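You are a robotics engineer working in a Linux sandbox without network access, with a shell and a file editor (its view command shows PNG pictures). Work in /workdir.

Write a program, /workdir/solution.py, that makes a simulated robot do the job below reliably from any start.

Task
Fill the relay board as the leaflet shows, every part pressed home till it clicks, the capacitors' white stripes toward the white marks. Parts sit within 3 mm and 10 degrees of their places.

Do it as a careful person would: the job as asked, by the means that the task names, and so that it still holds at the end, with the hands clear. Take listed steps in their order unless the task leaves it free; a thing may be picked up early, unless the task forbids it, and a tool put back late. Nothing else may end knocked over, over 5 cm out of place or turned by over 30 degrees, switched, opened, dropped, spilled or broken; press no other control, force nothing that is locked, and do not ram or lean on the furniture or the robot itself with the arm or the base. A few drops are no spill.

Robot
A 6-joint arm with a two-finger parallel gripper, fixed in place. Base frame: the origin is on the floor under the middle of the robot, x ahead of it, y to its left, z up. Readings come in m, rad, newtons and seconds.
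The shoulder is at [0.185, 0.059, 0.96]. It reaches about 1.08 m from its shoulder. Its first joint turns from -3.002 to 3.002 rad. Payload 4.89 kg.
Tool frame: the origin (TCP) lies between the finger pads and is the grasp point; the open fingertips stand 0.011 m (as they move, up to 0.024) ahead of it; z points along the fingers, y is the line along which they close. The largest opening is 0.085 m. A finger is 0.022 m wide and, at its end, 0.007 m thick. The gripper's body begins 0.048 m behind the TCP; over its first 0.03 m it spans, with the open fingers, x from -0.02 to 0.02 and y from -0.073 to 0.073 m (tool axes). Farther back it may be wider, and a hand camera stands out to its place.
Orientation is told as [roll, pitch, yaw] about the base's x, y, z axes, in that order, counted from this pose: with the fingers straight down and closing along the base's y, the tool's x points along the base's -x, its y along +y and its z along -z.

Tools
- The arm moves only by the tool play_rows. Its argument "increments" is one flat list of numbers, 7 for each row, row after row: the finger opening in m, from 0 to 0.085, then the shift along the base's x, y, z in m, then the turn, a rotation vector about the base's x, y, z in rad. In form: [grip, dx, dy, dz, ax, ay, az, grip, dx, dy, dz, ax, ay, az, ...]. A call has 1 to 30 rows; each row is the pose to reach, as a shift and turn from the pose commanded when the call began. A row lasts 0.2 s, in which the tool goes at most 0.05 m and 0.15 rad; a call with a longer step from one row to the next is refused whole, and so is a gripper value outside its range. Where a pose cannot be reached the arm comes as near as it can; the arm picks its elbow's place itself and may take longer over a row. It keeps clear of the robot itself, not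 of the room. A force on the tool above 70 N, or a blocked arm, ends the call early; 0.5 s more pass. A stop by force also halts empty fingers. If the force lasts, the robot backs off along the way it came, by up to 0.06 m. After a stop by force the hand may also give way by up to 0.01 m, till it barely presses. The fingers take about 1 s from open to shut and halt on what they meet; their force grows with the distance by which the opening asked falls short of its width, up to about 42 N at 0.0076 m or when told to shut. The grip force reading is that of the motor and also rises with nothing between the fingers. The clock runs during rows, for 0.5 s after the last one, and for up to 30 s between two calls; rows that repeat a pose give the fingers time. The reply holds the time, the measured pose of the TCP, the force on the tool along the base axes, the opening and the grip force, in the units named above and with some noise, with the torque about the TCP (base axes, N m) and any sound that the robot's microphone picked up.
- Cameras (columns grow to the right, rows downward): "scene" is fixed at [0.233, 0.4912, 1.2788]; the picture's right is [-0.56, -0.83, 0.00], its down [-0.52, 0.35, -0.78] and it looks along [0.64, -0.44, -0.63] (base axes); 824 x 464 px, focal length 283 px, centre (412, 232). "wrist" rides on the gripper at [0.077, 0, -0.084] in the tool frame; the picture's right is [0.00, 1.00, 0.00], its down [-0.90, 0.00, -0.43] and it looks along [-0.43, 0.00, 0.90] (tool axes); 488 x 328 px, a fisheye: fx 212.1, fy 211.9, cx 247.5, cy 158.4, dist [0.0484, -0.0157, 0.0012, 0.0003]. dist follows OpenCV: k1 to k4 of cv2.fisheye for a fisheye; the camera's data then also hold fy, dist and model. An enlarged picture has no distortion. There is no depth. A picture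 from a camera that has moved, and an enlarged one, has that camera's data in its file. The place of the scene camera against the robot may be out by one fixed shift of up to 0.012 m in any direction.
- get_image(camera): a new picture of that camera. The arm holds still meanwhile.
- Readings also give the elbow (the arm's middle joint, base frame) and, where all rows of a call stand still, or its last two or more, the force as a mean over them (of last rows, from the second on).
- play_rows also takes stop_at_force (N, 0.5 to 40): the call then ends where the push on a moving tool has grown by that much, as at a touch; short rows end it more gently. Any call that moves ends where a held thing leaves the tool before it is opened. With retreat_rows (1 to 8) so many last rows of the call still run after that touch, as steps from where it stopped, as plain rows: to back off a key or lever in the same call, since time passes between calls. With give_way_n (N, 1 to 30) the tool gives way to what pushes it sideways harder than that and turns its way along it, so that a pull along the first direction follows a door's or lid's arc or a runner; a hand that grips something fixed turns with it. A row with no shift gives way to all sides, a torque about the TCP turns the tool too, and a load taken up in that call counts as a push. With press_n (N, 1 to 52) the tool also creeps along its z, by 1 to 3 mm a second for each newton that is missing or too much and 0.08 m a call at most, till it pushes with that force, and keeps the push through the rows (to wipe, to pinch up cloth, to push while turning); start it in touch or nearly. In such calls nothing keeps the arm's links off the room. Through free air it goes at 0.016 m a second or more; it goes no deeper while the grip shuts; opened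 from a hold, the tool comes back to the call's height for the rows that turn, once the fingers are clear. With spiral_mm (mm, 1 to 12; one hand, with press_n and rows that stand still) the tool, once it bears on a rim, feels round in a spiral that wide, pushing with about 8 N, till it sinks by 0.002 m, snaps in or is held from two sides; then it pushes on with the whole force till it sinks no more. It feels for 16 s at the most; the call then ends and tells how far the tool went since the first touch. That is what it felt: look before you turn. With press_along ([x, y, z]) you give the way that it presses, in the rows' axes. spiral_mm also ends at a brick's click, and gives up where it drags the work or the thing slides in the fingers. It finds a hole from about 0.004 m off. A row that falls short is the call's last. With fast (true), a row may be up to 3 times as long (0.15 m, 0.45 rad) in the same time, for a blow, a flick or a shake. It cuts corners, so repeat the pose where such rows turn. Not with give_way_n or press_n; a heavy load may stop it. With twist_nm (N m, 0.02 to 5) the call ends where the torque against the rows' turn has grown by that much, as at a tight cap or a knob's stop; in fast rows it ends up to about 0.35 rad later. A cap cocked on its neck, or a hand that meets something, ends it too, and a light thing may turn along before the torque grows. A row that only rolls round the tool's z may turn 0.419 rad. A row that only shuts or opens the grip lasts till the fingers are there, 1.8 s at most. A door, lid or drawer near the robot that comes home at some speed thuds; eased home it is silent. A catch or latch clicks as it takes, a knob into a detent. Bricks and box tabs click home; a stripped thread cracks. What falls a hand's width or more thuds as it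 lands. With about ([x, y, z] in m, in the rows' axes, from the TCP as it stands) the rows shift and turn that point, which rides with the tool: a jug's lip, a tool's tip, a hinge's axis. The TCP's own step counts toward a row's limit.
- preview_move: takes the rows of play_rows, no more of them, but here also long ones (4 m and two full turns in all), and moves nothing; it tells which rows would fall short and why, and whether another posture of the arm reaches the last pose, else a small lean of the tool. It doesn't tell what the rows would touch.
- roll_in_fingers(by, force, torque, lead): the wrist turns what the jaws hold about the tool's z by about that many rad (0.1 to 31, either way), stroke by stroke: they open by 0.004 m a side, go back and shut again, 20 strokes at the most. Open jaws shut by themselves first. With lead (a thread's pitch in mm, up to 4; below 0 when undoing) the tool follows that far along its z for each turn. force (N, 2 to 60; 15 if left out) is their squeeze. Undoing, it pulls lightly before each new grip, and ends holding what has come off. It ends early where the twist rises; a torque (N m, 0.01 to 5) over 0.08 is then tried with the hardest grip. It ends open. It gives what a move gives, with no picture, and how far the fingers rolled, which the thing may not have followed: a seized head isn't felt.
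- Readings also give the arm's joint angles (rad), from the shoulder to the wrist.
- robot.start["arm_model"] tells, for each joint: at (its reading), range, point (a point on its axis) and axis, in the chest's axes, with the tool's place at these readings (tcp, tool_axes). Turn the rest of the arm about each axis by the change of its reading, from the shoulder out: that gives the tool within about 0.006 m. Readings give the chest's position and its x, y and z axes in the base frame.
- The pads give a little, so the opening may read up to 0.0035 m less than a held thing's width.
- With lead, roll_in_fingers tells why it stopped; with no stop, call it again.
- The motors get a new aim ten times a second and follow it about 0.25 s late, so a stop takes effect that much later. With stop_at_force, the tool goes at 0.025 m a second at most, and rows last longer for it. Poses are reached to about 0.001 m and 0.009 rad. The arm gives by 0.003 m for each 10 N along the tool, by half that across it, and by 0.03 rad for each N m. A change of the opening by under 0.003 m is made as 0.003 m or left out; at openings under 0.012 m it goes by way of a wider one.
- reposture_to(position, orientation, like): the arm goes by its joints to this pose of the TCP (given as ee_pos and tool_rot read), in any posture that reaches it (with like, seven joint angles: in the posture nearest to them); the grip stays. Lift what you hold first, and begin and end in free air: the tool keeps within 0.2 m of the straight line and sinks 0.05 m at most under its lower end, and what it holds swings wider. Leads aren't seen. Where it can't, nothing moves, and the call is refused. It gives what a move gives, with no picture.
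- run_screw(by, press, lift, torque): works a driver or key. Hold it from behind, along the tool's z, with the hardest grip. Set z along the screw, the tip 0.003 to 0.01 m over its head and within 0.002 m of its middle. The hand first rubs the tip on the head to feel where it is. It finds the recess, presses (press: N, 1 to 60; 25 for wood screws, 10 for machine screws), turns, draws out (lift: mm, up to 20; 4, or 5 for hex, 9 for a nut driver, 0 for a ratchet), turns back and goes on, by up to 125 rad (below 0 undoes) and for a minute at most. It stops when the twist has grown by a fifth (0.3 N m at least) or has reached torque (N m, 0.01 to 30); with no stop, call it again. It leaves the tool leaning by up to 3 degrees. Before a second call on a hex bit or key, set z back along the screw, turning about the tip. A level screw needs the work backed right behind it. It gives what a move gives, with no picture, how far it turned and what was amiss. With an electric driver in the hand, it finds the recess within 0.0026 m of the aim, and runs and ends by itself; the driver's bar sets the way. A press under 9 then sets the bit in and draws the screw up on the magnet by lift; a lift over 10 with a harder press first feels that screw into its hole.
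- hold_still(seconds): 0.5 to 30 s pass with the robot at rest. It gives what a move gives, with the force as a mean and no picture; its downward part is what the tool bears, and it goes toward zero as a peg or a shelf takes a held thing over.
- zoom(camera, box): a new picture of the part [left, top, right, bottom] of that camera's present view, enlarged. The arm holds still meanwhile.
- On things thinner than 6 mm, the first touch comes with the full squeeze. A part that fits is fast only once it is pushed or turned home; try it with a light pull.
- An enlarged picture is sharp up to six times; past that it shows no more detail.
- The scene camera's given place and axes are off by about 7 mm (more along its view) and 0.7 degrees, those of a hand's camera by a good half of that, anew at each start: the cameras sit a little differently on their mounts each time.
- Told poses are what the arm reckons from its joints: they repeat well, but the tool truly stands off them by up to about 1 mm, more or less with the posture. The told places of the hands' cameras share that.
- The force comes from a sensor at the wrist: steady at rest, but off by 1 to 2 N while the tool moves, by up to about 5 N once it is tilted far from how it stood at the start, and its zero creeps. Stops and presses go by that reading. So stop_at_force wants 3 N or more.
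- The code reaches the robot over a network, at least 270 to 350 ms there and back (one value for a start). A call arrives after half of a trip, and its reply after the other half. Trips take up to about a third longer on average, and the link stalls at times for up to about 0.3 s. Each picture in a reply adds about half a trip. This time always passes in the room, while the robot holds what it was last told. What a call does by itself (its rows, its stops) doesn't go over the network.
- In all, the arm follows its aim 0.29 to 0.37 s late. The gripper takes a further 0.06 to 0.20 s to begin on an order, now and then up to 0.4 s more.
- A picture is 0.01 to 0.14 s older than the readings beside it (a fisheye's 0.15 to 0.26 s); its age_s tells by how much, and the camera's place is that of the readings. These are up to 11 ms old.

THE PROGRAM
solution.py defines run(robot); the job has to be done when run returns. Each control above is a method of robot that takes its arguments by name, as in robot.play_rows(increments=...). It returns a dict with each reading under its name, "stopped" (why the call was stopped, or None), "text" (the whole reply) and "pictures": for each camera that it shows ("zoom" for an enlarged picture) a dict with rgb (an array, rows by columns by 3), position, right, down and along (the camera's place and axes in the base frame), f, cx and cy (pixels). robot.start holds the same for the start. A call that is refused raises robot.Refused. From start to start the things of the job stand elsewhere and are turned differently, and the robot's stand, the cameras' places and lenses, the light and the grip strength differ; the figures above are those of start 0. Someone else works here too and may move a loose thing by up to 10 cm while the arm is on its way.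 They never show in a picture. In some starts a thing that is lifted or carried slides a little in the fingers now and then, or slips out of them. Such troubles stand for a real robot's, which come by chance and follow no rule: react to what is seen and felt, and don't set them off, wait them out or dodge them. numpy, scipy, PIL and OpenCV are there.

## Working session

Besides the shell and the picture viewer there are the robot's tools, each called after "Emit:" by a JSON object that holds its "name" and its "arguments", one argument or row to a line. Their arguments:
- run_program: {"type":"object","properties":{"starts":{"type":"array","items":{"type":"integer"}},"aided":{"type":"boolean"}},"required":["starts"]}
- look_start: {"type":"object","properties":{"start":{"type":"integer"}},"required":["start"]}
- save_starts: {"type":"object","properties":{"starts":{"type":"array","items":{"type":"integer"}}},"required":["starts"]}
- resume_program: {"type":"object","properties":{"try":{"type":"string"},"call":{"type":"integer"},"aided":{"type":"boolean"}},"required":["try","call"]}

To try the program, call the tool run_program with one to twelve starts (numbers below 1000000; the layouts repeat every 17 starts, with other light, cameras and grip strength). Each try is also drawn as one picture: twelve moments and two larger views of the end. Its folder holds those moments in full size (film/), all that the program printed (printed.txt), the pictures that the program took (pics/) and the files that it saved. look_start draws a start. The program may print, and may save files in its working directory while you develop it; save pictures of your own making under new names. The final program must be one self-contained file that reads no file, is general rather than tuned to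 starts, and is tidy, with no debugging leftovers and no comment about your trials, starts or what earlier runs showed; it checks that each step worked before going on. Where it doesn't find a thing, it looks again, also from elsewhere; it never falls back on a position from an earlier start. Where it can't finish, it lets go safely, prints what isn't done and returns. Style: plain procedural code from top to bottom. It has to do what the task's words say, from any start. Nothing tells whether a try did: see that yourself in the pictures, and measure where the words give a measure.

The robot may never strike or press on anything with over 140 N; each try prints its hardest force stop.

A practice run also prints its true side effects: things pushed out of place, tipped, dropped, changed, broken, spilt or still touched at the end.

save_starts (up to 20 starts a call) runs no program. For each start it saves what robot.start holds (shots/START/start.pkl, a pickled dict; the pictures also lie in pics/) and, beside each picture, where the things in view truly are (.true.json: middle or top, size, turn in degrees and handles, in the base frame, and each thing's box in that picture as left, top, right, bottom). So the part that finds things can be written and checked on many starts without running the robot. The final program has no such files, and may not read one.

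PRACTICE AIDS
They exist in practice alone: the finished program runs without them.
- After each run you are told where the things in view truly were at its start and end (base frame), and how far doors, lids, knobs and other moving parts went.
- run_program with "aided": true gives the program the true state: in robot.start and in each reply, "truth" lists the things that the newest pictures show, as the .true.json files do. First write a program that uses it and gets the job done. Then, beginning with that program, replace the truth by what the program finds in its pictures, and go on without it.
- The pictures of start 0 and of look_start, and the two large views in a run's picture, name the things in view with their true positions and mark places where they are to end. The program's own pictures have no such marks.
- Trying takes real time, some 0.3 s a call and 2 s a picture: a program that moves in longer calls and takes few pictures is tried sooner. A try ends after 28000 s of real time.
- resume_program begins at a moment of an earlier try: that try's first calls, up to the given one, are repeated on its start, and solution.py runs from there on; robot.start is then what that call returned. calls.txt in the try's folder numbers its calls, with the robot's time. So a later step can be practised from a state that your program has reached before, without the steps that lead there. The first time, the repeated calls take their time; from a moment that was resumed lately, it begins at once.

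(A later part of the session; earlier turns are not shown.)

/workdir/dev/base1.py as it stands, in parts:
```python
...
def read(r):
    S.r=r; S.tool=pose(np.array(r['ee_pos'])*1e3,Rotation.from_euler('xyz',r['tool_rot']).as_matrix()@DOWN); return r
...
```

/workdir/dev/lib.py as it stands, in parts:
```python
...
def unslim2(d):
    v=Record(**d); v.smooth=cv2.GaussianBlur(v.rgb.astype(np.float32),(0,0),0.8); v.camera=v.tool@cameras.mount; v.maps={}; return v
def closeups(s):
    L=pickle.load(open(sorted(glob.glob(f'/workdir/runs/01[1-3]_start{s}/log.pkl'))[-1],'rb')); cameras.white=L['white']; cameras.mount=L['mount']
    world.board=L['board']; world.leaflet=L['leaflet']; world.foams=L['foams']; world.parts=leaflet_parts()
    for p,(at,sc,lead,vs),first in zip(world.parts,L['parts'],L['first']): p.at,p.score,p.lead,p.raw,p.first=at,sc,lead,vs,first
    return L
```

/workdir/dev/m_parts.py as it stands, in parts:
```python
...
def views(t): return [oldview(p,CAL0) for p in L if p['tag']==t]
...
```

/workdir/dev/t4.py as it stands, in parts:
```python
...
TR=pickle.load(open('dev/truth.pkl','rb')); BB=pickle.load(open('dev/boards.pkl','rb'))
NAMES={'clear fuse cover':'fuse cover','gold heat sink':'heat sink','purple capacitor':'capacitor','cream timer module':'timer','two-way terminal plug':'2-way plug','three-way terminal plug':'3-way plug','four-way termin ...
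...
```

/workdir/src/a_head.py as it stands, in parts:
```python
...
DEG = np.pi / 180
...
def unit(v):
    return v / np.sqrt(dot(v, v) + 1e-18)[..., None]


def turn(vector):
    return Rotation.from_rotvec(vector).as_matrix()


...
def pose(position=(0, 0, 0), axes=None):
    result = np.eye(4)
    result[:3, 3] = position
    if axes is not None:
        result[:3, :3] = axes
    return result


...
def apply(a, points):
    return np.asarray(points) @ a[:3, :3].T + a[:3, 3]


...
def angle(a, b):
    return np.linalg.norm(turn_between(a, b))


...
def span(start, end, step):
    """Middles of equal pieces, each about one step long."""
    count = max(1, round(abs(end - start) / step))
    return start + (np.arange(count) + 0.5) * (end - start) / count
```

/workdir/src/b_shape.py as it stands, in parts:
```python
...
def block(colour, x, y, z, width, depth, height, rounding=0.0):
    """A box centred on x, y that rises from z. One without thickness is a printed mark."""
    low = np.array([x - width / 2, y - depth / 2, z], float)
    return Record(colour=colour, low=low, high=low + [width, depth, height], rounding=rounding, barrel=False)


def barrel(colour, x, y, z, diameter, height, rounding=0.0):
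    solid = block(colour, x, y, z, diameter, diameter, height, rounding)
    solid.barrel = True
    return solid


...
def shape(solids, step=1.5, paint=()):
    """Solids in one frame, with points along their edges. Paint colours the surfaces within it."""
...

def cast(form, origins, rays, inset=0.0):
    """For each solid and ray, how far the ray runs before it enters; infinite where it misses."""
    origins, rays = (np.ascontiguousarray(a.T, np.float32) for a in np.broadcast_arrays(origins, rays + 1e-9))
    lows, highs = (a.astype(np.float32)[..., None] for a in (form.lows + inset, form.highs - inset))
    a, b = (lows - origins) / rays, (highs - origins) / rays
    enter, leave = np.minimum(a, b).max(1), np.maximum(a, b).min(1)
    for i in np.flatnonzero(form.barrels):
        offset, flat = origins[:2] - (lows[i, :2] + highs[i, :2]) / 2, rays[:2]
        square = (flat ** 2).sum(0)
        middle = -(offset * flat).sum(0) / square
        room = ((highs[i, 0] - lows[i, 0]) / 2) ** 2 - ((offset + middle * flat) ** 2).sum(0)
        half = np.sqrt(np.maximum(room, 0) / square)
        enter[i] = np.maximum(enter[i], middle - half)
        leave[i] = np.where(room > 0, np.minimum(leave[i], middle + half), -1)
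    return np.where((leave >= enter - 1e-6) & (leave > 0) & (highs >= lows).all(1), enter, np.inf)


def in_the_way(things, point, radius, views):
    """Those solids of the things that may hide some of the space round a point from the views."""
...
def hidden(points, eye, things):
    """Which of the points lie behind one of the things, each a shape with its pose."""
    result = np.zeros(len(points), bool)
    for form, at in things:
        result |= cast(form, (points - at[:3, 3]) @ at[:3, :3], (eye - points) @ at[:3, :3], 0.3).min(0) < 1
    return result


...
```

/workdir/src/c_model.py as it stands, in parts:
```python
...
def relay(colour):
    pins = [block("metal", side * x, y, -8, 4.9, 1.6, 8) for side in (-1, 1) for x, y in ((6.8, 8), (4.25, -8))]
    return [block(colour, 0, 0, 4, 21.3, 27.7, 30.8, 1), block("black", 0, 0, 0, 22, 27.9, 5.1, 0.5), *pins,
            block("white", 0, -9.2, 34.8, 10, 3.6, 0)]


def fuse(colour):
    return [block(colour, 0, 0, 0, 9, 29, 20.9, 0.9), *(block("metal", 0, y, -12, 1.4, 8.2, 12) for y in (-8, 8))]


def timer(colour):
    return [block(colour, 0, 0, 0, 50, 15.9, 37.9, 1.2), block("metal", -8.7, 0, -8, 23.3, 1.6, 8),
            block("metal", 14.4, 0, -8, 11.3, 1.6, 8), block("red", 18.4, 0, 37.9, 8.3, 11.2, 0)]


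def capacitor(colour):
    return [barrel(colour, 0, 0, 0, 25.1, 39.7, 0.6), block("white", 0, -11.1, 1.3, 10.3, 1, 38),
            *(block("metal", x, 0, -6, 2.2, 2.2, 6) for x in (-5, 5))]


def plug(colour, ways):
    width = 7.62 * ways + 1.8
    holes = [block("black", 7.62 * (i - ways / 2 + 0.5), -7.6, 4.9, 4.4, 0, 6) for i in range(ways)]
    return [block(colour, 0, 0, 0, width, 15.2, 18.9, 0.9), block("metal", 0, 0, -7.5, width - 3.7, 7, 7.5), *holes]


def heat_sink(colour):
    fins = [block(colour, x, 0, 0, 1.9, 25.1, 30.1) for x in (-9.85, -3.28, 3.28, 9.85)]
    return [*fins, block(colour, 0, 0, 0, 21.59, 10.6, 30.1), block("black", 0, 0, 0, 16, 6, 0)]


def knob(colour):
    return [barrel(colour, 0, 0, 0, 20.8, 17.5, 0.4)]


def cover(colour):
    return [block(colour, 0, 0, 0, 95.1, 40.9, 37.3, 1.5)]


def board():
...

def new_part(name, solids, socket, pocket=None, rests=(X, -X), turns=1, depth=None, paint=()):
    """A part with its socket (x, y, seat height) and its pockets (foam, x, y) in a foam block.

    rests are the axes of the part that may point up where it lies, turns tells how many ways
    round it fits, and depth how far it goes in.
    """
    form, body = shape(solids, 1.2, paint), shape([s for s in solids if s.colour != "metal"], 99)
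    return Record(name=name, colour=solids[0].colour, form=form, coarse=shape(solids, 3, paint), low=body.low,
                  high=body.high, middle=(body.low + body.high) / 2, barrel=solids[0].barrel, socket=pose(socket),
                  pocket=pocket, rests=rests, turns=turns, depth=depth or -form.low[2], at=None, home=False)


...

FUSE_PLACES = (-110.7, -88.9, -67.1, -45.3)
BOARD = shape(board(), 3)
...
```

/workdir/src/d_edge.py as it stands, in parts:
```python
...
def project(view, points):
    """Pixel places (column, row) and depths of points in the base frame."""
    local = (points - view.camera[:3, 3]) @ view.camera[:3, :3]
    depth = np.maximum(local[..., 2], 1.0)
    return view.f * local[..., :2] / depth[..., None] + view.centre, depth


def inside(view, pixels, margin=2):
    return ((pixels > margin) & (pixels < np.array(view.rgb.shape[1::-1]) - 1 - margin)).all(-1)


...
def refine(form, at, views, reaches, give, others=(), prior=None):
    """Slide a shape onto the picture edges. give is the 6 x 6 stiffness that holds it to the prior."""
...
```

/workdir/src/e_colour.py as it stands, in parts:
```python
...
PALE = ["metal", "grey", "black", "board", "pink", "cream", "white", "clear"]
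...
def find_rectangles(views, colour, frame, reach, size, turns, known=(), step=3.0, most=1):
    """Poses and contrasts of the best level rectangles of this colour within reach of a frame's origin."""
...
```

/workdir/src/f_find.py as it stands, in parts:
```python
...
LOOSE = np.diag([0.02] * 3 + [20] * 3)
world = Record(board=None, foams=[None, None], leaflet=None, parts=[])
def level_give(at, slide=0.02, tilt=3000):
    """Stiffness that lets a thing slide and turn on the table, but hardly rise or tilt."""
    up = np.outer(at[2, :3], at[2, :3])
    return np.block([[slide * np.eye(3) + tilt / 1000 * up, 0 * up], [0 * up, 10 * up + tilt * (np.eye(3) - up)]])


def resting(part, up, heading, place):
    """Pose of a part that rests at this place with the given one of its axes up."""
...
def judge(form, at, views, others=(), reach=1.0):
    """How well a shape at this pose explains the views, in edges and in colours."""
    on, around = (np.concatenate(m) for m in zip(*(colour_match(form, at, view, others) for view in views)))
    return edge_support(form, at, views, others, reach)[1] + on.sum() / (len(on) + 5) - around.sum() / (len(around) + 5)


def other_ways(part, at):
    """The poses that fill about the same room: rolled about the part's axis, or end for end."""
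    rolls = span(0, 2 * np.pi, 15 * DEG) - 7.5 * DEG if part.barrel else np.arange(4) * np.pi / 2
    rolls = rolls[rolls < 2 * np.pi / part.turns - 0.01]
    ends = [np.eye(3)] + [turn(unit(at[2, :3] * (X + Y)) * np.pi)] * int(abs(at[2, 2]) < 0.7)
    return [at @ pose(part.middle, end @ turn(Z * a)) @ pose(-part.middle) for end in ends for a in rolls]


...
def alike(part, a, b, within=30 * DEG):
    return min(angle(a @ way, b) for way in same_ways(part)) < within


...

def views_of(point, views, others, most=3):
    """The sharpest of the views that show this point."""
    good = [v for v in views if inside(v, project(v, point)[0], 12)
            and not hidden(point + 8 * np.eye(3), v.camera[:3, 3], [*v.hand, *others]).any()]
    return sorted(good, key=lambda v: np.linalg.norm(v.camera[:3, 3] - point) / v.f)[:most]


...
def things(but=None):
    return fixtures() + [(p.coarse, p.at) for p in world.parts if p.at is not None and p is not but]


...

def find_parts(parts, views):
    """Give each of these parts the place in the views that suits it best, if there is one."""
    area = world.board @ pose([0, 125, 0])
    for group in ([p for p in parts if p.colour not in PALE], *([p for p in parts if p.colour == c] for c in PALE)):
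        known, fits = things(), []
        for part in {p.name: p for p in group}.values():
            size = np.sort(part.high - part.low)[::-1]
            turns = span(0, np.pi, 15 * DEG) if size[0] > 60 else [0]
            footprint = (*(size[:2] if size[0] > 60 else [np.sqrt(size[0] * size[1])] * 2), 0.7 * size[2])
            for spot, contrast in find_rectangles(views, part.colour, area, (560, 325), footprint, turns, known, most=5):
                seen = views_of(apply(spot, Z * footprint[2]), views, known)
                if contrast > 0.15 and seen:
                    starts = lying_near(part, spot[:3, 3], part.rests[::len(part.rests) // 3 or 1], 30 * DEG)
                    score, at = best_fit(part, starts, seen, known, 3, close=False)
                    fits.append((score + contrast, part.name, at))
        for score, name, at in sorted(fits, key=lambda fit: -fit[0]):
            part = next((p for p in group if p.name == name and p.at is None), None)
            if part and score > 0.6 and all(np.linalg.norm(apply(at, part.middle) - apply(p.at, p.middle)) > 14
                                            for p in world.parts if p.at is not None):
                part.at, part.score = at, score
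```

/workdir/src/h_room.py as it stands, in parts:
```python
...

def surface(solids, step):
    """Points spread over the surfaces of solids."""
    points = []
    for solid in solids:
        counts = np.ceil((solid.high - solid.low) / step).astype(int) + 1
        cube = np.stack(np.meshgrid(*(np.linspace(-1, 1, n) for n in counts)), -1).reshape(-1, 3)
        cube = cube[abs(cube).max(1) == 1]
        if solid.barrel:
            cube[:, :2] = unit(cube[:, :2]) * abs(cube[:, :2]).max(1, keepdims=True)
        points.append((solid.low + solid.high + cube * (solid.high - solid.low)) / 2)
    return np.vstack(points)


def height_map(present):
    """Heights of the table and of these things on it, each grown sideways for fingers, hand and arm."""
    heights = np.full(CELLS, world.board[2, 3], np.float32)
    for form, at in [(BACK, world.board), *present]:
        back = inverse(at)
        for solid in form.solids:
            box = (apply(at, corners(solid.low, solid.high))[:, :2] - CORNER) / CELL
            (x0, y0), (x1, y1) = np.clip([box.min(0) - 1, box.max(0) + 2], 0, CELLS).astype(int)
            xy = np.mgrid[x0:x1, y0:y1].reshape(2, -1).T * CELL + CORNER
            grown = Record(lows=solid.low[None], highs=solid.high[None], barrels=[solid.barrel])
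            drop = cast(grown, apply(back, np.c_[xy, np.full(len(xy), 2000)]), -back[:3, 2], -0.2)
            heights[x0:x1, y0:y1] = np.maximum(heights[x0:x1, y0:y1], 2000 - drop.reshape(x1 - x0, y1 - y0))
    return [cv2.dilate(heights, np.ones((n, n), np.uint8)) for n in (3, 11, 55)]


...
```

View /workdir/v/a.png

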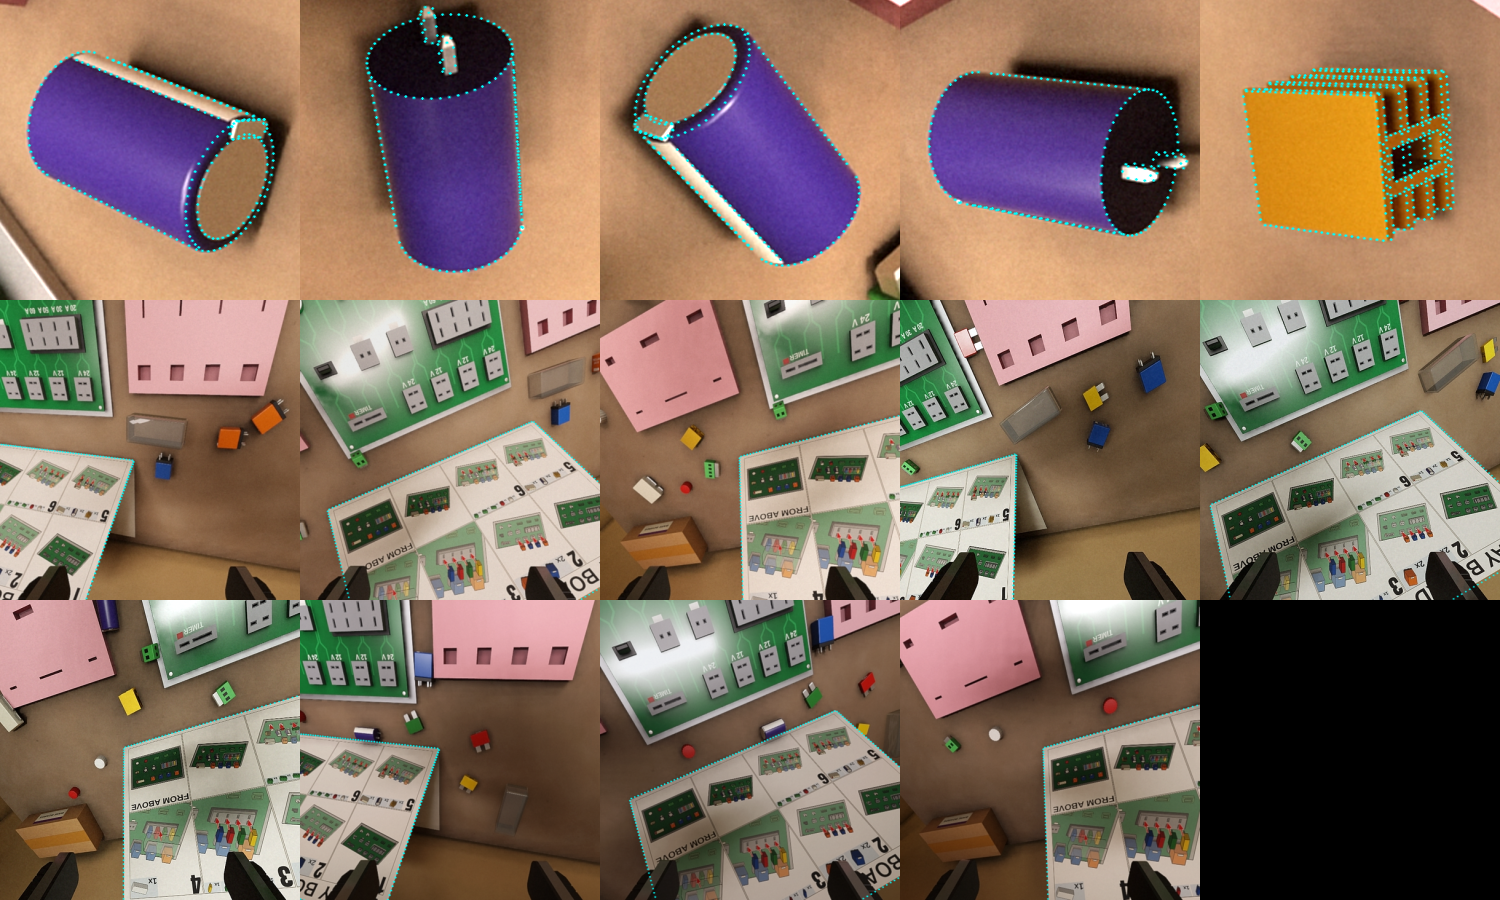

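```bash
cd /workdir && export OMP_NUM_THREADS=1 OPENBLAS_NUM_THREADS=1 && python - <<'E'
s=open('src/c_model.py').read()
a=s.index('def capacitor'); b=s.index('def plug')
s=s[:a]+'''def capacitor(colour):
    return [barrel(colour, 0, 0, 0, 25.1, 40.1, 1.9), barrel("metal", 0, 0, 40.1, 19.1, 0),
            block("white", 0, -11.1, 1.3, 10.1, 1, 36.8), block("white", 0, -10.5, 40.2, 10.1, 3.1, 0),
            *(block("metal", x, 0, -6, 2.1, 2.1, 6) for x in (-5, 5))]


'''+s[b:]
a=s.index('def heat_sink'); b=s.index('def knob')
s=s[:a]+'''def heat_sink(colour):
    fins = [block(colour, x, 0, 0, 2, 25, 30) for x in (-9.9, -3.3, 3.3, 9.9)]
    return [*fins, block(colour, 0, 0, 0, 19.8, 10.6, 30), *(block("black", 0, 0, z, 15.7, 5.7, 0) for z in (0, 30))]


'''+s[b:]
a=s.index('def new_part'); b=s.index('FUSE_PLACES = ')
s=s[:a]+'''def new_part(name, solids, socket, pockets=(), rests=(X,), turns=1, depth=None, paint=(), reversible=False):
    """A part with its socket (x, y, seat height) and its pockets (foam, x, y) in a foam block.

    rests are axes of the part that may point up where it lies, turns tells how many ways round it
    fits, depth how far it goes in, and reversible whether both of its ends are alike.
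    """
    form, body = shape(solids, 1.2, paint), shape([s for s in solids if s.colour != "metal"], 99)
    ways = [pose(body.middle, turn(Z * 2 * np.pi * i / turns) @ turn(X * np.pi * end)) @ pose(-body.middle)
            for i in range(turns) for end in range(1 + reversible)]
    return Record(name=name, colour=solids[0].colour, form=form, coarse=shape(solids, 3, paint), low=body.low,
                  high=body.high, middle=body.middle, barrel=solids[0].barrel, skin=surface(solids, 4),
                  socket=pose(socket), pockets=pockets, rests=rests, ways=ways, depth=depth or -form.low[2],
                  at=None, examined=False, home=False)


def leaflet_parts():
    """The parts in the order of the leaflet's steps."""
    across = (-72.9, -24.3, 24.3, 72.9)
    rolls = [turn(Z * a * DEG) @ -Y for a in (0, 120, 240)]
    stripe = [block("white", 0, -12.4, 1.3, 10.1, 2, 36.8)]
    parts = [new_part(f"{colour} relay", relay(colour), (x, 68, 25.4), [(0, p, 36) for p in across])
             for colour, x in zip(("orange", "blue", "blue", "orange"), (-117, -71, -25, 21))]
    parts += [new_part(f"{colour} fuse", fuse(colour), (x, 0, 29.3), [(0, p, -36) for p in across], turns=2)
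              for colour, x in zip(("yellow", "green", "red", "blue"), FUSE_PLACES)]
    parts.append(new_part("fuse cover", cover("clear"), (-78, 0, 18.8), (), (Z,), 2, 31.4))
    parts.append(new_part("heat sink", heat_sink("gold"), (117, 0, 20.1), (), (X, Y), 2, 18.6, reversible=True))
    parts += [new_part("capacitor", capacitor("purple"), (x, 0, 23.9), [(1, -72.9, 36), (1, 72.9, 36)], rolls,
                       paint=stripe) for x in (12, 62)]
    parts.append(new_part("timer", timer("cream"), (98, 68, 25.4), [(1, 0, 36)], (Y,)))
    parts += [new_part(f"{colour} knob", knob(colour), (x, -66, 26), (), (Z,), 12, 14)
              for colour, x in (("red", 58), ("white", 113))]
    parts += [new_part(f"{ways}-way plug", plug("green", ways), (x, -66, 25.4), [(1, p, -36)], (-Y,))
              for ways, x, p in ((2, -118, 72.9), (3, -68, -72.9), (4, -8, 0))]
    return parts


'''+s[b:]
open('src/c_model.py','w').write(s)

s=open('src/h_room.py').read()
a=s.index('def surface'); b=s.index('def height_map'); surf=s[a:b]; s=s[:a]+s[b:]
open('src/h_room.py','w').write(s)
s=open('src/b_shape.py').read()
s=s.replace('def cast(',surf+'def cast(')
open('src/b_shape.py','w').write(s)

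s=open('src/f_find.py').read()
a=s.index('def other_ways'); b=s.index('def views_of')
s=s[:a]+'''def alike(part, a, b):
    return min(angle(a @ way, b) for way in part.ways) < (35 if part.barrel else 45) * DEG


def other_ways(part, at):
    """The poses that fill about the same room: rolled about the part's axis, or end for end."""
    if abs(at[2, 2]) > 0.7 and part.rests[0] is Z:
        return [at]
    rolls = np.arange(0, 360, 20 if part.barrel else 90) * DEG
    ends = [np.eye(3)] + [turn(unit(at[2, :3] * (X + Y)) * np.pi)] * int(abs(at[2, 2]) < 0.7)
    ways = []
    for way in (at @ pose(part.middle, end @ turn(Z * a)) @ pose(-part.middle) for end in ends for a in rolls):
        if len(part.ways) == 1 or not any(alike(part, way, known) for known in ways):
            ways.append(way)
    return ways


def best_fit(part, starts, views, others, close=True):
    """Fit the part from each starting pose. Gives the best score and its pose."""
    rough = [refine(part.coarse, at, views[:2], (7, 4, 2.1), level_give(at), others) for at in starts]
    rough.sort(key=lambda at: -judge(part.coarse, at, views[:2], others, 2.0))
    fits = [refine(part.coarse, at, views, (3, 2.1, 1.2, 0.8), LOOSE if close else level_give(at, 0.02, 300), others)
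            for at in rough[:3]]
    return max(((judge(part.coarse, at, views, others), at) for at in fits), key=lambda fit: fit[0])


def best_way(part, at, views, others):
    """Settle which way round a part lies. Gives its pose, its score and its lead over the other ways."""
    ways = sorted(other_ways(part, at), key=lambda way: -judge(part.coarse, way, views, others, 2.5))
    fits = [refine(part.coarse, way, views, (2.1, 1.2, 0.8), LOOSE, others) for way in ways[:8]]
    scores = np.array([judge(part.form, at, views, others) for at in fits])
    best = refine(part.form, fits[scores.argmax()], views, (1.2, 0.8, 0.5), LOOSE, others)
    second = max((score for score, at in zip(scores, fits) if not alike(part, at, best)), default=0)
    return best, scores.max(), scores.max() - second


def lying_near(part, place):
    """Poses in which a part may rest at a place."""
    turns = {1: 12, 12: 1}.get(len(part.ways), 6 if part.rests[0] is Z or len(part.ways) > 2 else 12)
    return [resting(part, up, 30 * DEG * i, place) for up in part.rests for i in range(turns)]


'''+s[b:]
a=s.index('def find_parts')
s=s[:a]+'''def colour_spots(part, views, frame, reach, known, most=1):
    """Places within reach of a frame's origin where the part's colour stands out, and by how much."""
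    size = np.sort(part.high - part.low)[::-1]
    turns = span(0, np.pi, 15 * DEG) if size[0] > 60 else [0]
    footprint = (*(size[:2] if size[0] > 60 else [np.sqrt(size[0] * size[1])] * 2), 0.7 * size[2])
    found = find_rectangles(views, part.colour, frame, reach, footprint, turns, known, most=most)
    return [(spot[:3, 3], contrast) for spot, contrast in found if contrast > 0.15]


def middle_of(part):
    return apply(part.at, part.middle)


def find_parts(parts, views):
    """Give each of these parts the place in the views that suits it best, if there is one."""
    area = world.board @ pose([0, 125, 0])
    for group in ([p for p in parts if p.colour not in PALE], *([p for p in parts if p.colour == c] for c in PALE)):
        known, fits = things(), []
        for part in {p.name: p for p in group}.values():
            spots = colour_spots(part, views, area, (560, 325), known, 5)
            for place, contrast in spots:
                seen = views_of(place + 12 * Z, views, known)
                if seen and contrast > 0.35 * spots[0][1]:
                    others = in_the_way(known, place + 12 * Z, part.form.radius + 5, seen)
                    score, at = best_fit(part, lying_near(part, place), seen, others, close=False)
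                    fits.append((score + contrast, part.name, at))
        for score, name, at in sorted(fits, key=lambda fit: -fit[0]):
            part = next((p for p in group if p.name == name and p.at is None), None)
            if part and score > 0.6 and all(np.linalg.norm(apply(at, part.middle) - middle_of(p)) > 14
                                            for p in world.parts if p.at is not None):
                part.at, part.score = at, score
    for view in views:
        view.maps = {}


def fit_closely(part, views):
    """Fit a part to close views of the place where it is thought to be. Gives its score and lead."""
    known, ground = things(but=part), np.r_[middle_of(part)[:2], world.board[2, 3]]
    place = (colour_spots(part, views, pose(ground), (22, 22), known) or [(ground, 0)])[0][0]
    others = in_the_way(known, middle_of(part), part.form.radius + 10, views)
    rough = best_fit(part, [part.at, *lying_near(part, place)], views, others)[1]
    part.at, score, lead = best_way(part, rough, views, others)
    return score, lead
'''
s=s.replace('''    good = [v for v in views if inside(v, project(v, point)[0], 12)
            and not hidden(point + 8 * np.eye(3), v.camera[:3, 3], [*v.hand, *others]).any()]''','''    good = [v for v in views if inside(v, project(v, point)[0], 12) and not in_the_way(v.hand, point, 8, [v])
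            and not in_the_way(others, point + 8 * Z, 0, [v])]''')
s=s.replace('''    turns = {1: 12, 12: 1}.get(len(part.ways), 6 if part.rests[0] is Z or len(part.ways) > 2 else 12)
    return [resting(part, up, 30 * DEG * i, place) for up in part.rests for i in range(turns)]
''','''    starts = []
    for at in (resting(part, up, heading * DEG, place) for up in part.rests for heading in range(0, 360, 30)):
        if len(part.ways) == 1 or not any(alike(part, at, known, 10) for known in starts):
            starts.append(at)
    return starts
''')
s=s.replace('''def alike(part, a, b):
    return min(angle(a @ way, b) for way in part.ways) < (35 if part.barrel else 45) * DEG
''','''def alike(part, a, b, degrees=35):
    """Whether two poses of a part are turned about the same, where its symmetries are allowed for."""
    return max(np.trace((a @ way)[:3, :3].T @ b[:3, :3]) for way in part.ways) > 1 + 2 * np.cos(degrees * DEG)
''')
open('src/f_find.py','w').write(s)
E
cat > dev/t13.py <<'E'
from t4 import *
for s in map(int,sys.argv[1:]):
    L=closeups(s); T=[(NAMES.get(t['name'],t['name']),np.array(t['centre'])*1e3,t) for t in TR[s]]; o=[]; t0=time.time()
    for p in world.parts:
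        if not p.raw: continue
        old=p.at; p.at=p.first; sc,lead=fit_closely(p,[unslim2(d) for d in p.raw[:2]])
        c=apply(p.at,p.form.middle); d=[np.linalg.norm(c-q) for n,q,t in T if n==p.name]
        o.append(f'{sc:.1f}/{min(lead,.99)*100:.0f}'+(f'!{min(d):.0f}' if d and min(d)>1.5 else '')+('' if alike(p,old,p.at,6) else '*'))
    t1=time.time(); good=[p.at for p in world.parts]; V=[unslim2(d) for d in L['V']]
    for p in world.parts: p.at=None
    for _ in range(2): find_parts([p for p in world.parts if p.at is None],V)
    bad=[p.name for p in world.parts if p.at is None or min(np.linalg.norm(middle_of(p)-apply(g,p.middle)) for g,q in zip(good,world.parts) if q.name==p.name)>6]
    print(s,' '.join(o),round(t1-t0),round(time.time()-t1),bad,flush=True)
E
(python dev/t13.py 1 2 3 > v/o1.txt & python dev/t13.py 4 5 6; wait; cat v/o1.txt)
```

```text
4 1.3/13 1.2/4 1.3/20 0.7/11!4 1.2/45 1.5/65 1.5/55 1.5/68 1.2/99 0.8/61 1.4/9 1.4/19 1.1/5 1.8/99* 1.2/99* 1.4/23 1.3/20 1.4/32 18 32 []
5 1.3/16 1.2/18 1.2/10 1.2/17 1.4/50!2 1.5/58 1.5/65!2 1.5/67 1.0/97!2 1.1/93 1.2/15 1.2/0 0.8/5 1.9/99* 1.0/99 1.4/26 1.4/25 0.6/4!14* 18 31 ['4-way plug']
6 1.3/18 1.2/8 1.4/23 1.1/16 1.4/99 1.4/64 1.5/67 1.6/70 1.0/99 1.0/88 1.4/14 1.4/18 1.1/8 1.8/99* 1.1/99 1.4/21 1.4/26 1.5/30 15 29 []
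1 1.0/19 1.2/20 1.3/8 1.3/20 1.4/65 1.3/59 1.6/74 1.5/72 0.9/94 0.9/83 1.4/15 1.4/11 1.1/17 1.8/99* 1.0/99* 1.4/21 1.4/26 1.4/30 17 31 []
2 1.3/12 1.4/17 1.2/9 1.4/19 1.4/62 1.4/65 1.4/28 1.3/55 0.9/89 1.2/99 1.3/13 1.3/2!2 0.7/6 1.6/99 1.0/96 1.3/29 1.4/21 1.3/23 19 31 []
3 1.3/19 1.2/16 1.1/3 1.3/12 1.4/62!2 1.6/70 1.5/71 1.1/99 1.2/92 1.5/18 1.4/32* 1.1/8!2 1.8/99* 1.1/99* 1.3/19 1.3/24 1.5/27 16 27 ['capacitor']
```

```bash
cd /workdir && ls -la . src dev && wc -l src/*.py
```

```text
.:
total 96
drwxr-xr-x  9 agent agent  4096 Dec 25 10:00 .
drwxr-xr-x 22 root  root   4096 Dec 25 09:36 ..
drwxr-xr-x  2 agent agent  4096 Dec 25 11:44 dev
drwxr-xr-x  2 agent agent  4096 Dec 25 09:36 pics
drwxr-xr-x 49 agent agent  4096 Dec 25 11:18 runs
drwxr-xr-x 19 agent agent  4096 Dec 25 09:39 shots
-rw-r--r--  1 agent agent 52370 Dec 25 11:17 solution.py
drwxr-xr-x  2 agent agent  4096 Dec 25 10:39 src
drwxr-xr-x  3 agent agent  4096 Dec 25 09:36 start0
drwxr-xr-x  2 agent agent  4096 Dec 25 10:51 v

dev:
total 276
drwxr-xr-x 2 agent agent  4096 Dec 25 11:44 .
drwxr-xr-x 9 agent agent  4096 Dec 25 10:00 ..
-rw-r--r-- 1 agent agent  2562 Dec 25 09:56 ba0.py
-rw-r--r-- 1 agent agent  2878 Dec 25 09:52 base0.py
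-rw-r--r-- 1 agent agent  4541 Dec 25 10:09 base1.py
-rw-r--r-- 1 agent agent  4835 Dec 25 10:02 board0.pkl
-rw-r--r-- 1 agent agent  6378 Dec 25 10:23 boards.pkl
-rw-r--r-- 1 agent agent  2627 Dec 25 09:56 cal0.pkl
-rw-r--r-- 1 agent agent   873 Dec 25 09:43 e1.py
-rw-r--r-- 1 agent agent  1312 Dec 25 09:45 e2.py
-rw-r--r-- 1 agent agent   863 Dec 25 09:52 e3.py
-rw-r--r-- 1 agent agent  1900 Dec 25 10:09 e4.py
-rw-r--r-- 1 agent agent  1976 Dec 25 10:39 e5.py
-rw-r--r-- 1 agent agent  1172 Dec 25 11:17 e6.py
-rw-r--r-- 1 agent agent  1502 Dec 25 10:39 fake.py
-rw-r--r-- 1 agent agent  5440 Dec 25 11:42 lib.py
-rw-r--r-- 1 agent agent  2240 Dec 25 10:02 m_board.py
-rw-r--r-- 1 agent agent   356 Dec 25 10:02 m_foam.py
-rw-r--r-- 1 agent agent  1362 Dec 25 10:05 m_grip.py
-rw-r--r-- 1 agent agent  3841 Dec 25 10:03 m_parts.py
-rw-r--r-- 1 agent agent   506 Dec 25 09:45 mont.py
-rw-r--r-- 1 agent agent  1088 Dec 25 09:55 mosaic.py
-rw-r--r-- 1 agent agent   595 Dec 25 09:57 ortho.py
-rw-r--r-- 1 agent agent  3964 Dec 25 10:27 parts0.pkl
-rw-r--r-- 1 agent agent   375 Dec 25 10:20 t1.py
-rw-r--r-- 1 agent agent   428 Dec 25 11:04 t10.py
-rw-r--r-- 1 agent agent   261 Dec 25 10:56 t11.py
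-rw-r--r-- 1 agent agent   386 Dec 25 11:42 t12.py
-rw-r--r-- 1 agent agent   977 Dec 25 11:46 t13.py
-rw-r--r-- 1 agent agent  1296 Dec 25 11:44 t14.py
-rw-r--r-- 1 agent agent  1553 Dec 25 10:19 t2.py
-rw-r--r-- 1 agent agent  2159 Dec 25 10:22 t3.py
-rw-r--r-- 1 agent agent  1494 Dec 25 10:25 t4.py
-rw-r--r-- 1 agent agent   880 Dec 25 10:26 t5.py
-rw-r--r-- 1 agent agent  1070 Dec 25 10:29 t6.py
-rw-r--r-- 1 agent agent   906 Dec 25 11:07 t7.py
-rw-r--r-- 1 agent agent   797 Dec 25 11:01 t8.py
-rw-r--r-- 1 agent agent   853 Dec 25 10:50 t9.py
-rw-r--r-- 1 agent agent 40076 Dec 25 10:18 truth.pkl
-rw-r--r-- 1 agent agent  3683 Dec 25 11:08 world0.pkl
-rw-r--r-- 1 agent agent  3683 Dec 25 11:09 world1.pkl
-rw-r--r-- 1 agent agent  3683 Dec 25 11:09 world10.pkl
-rw-r--r-- 1 agent agent  3683 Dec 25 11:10 world11.pkl
-rw-r--r-- 1 agent agent  3683 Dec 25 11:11 world12.pkl
-rw-r--r-- 1 agent agent  3683 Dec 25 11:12 world13.pkl
-rw-r--r-- 1 agent agent  3683 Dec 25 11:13 world14.pkl
-rw-r--r-- 1 agent agent  3683 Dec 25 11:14 world15.pkl
-rw-r--r-- 1 agent agent  3683 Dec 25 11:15 world16.pkl
-rw-r--r-- 1 agent agent  3683 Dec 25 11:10 world2.pkl
-rw-r--r-- 1 agent agent  3683 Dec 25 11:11 world3.pkl
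-rw-r--r-- 1 agent agent  3683 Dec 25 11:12 world4.pkl
-rw-r--r-- 1 agent agent  3683 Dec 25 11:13 world5.pkl
-rw-r--r-- 1 agent agent  3683 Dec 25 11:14 world6.pkl
-rw-r--r-- 1 agent agent  3683 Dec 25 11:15 world7.pkl
-rw-r--r-- 1 agent agent  3683 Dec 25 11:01 world8.pkl
-rw-r--r-- 1 agent agent  3683 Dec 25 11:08 world9.pkl

src:
total 80
drwxr-xr-x 2 agent agent 4096 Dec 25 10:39 .
drwxr-xr-x 9 agent agent 4096 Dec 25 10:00 ..
-rw-r--r-- 1 agent agent 1882 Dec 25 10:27 a_head.py
-rw-r--r-- 1 agent agent 6799 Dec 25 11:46 b_shape.py
-rw-r--r-- 1 agent agent 6349 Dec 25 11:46 c_model.py
-rw-r--r-- 1 agent agent  890 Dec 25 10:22 c_rig.py
-rw-r--r-- 1 agent agent 5245 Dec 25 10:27 d_edge.py
-rw-r--r-- 1 agent agent 5398 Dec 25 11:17 e_colour.py
-rw-r--r-- 1 agent agent 9792 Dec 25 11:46 f_find.py
-rw-r--r-- 1 agent agent 4969 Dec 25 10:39 g_arm.py
-rw-r--r-- 1 agent agent 3597 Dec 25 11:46 h_room.py
-rw-r--r-- 1 agent agent 8183 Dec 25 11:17 i_look.py
   84 src/a_head.py
  133 src/b_shape.py
  114 src/c_model.py
   21 src/c_rig.py
   97 src/d_edge.py
   95 src/e_colour.py
  183 src/f_find.py
  111 src/g_arm.py
   74 src/h_room.py
  153 src/i_look.py
 1065 total
```

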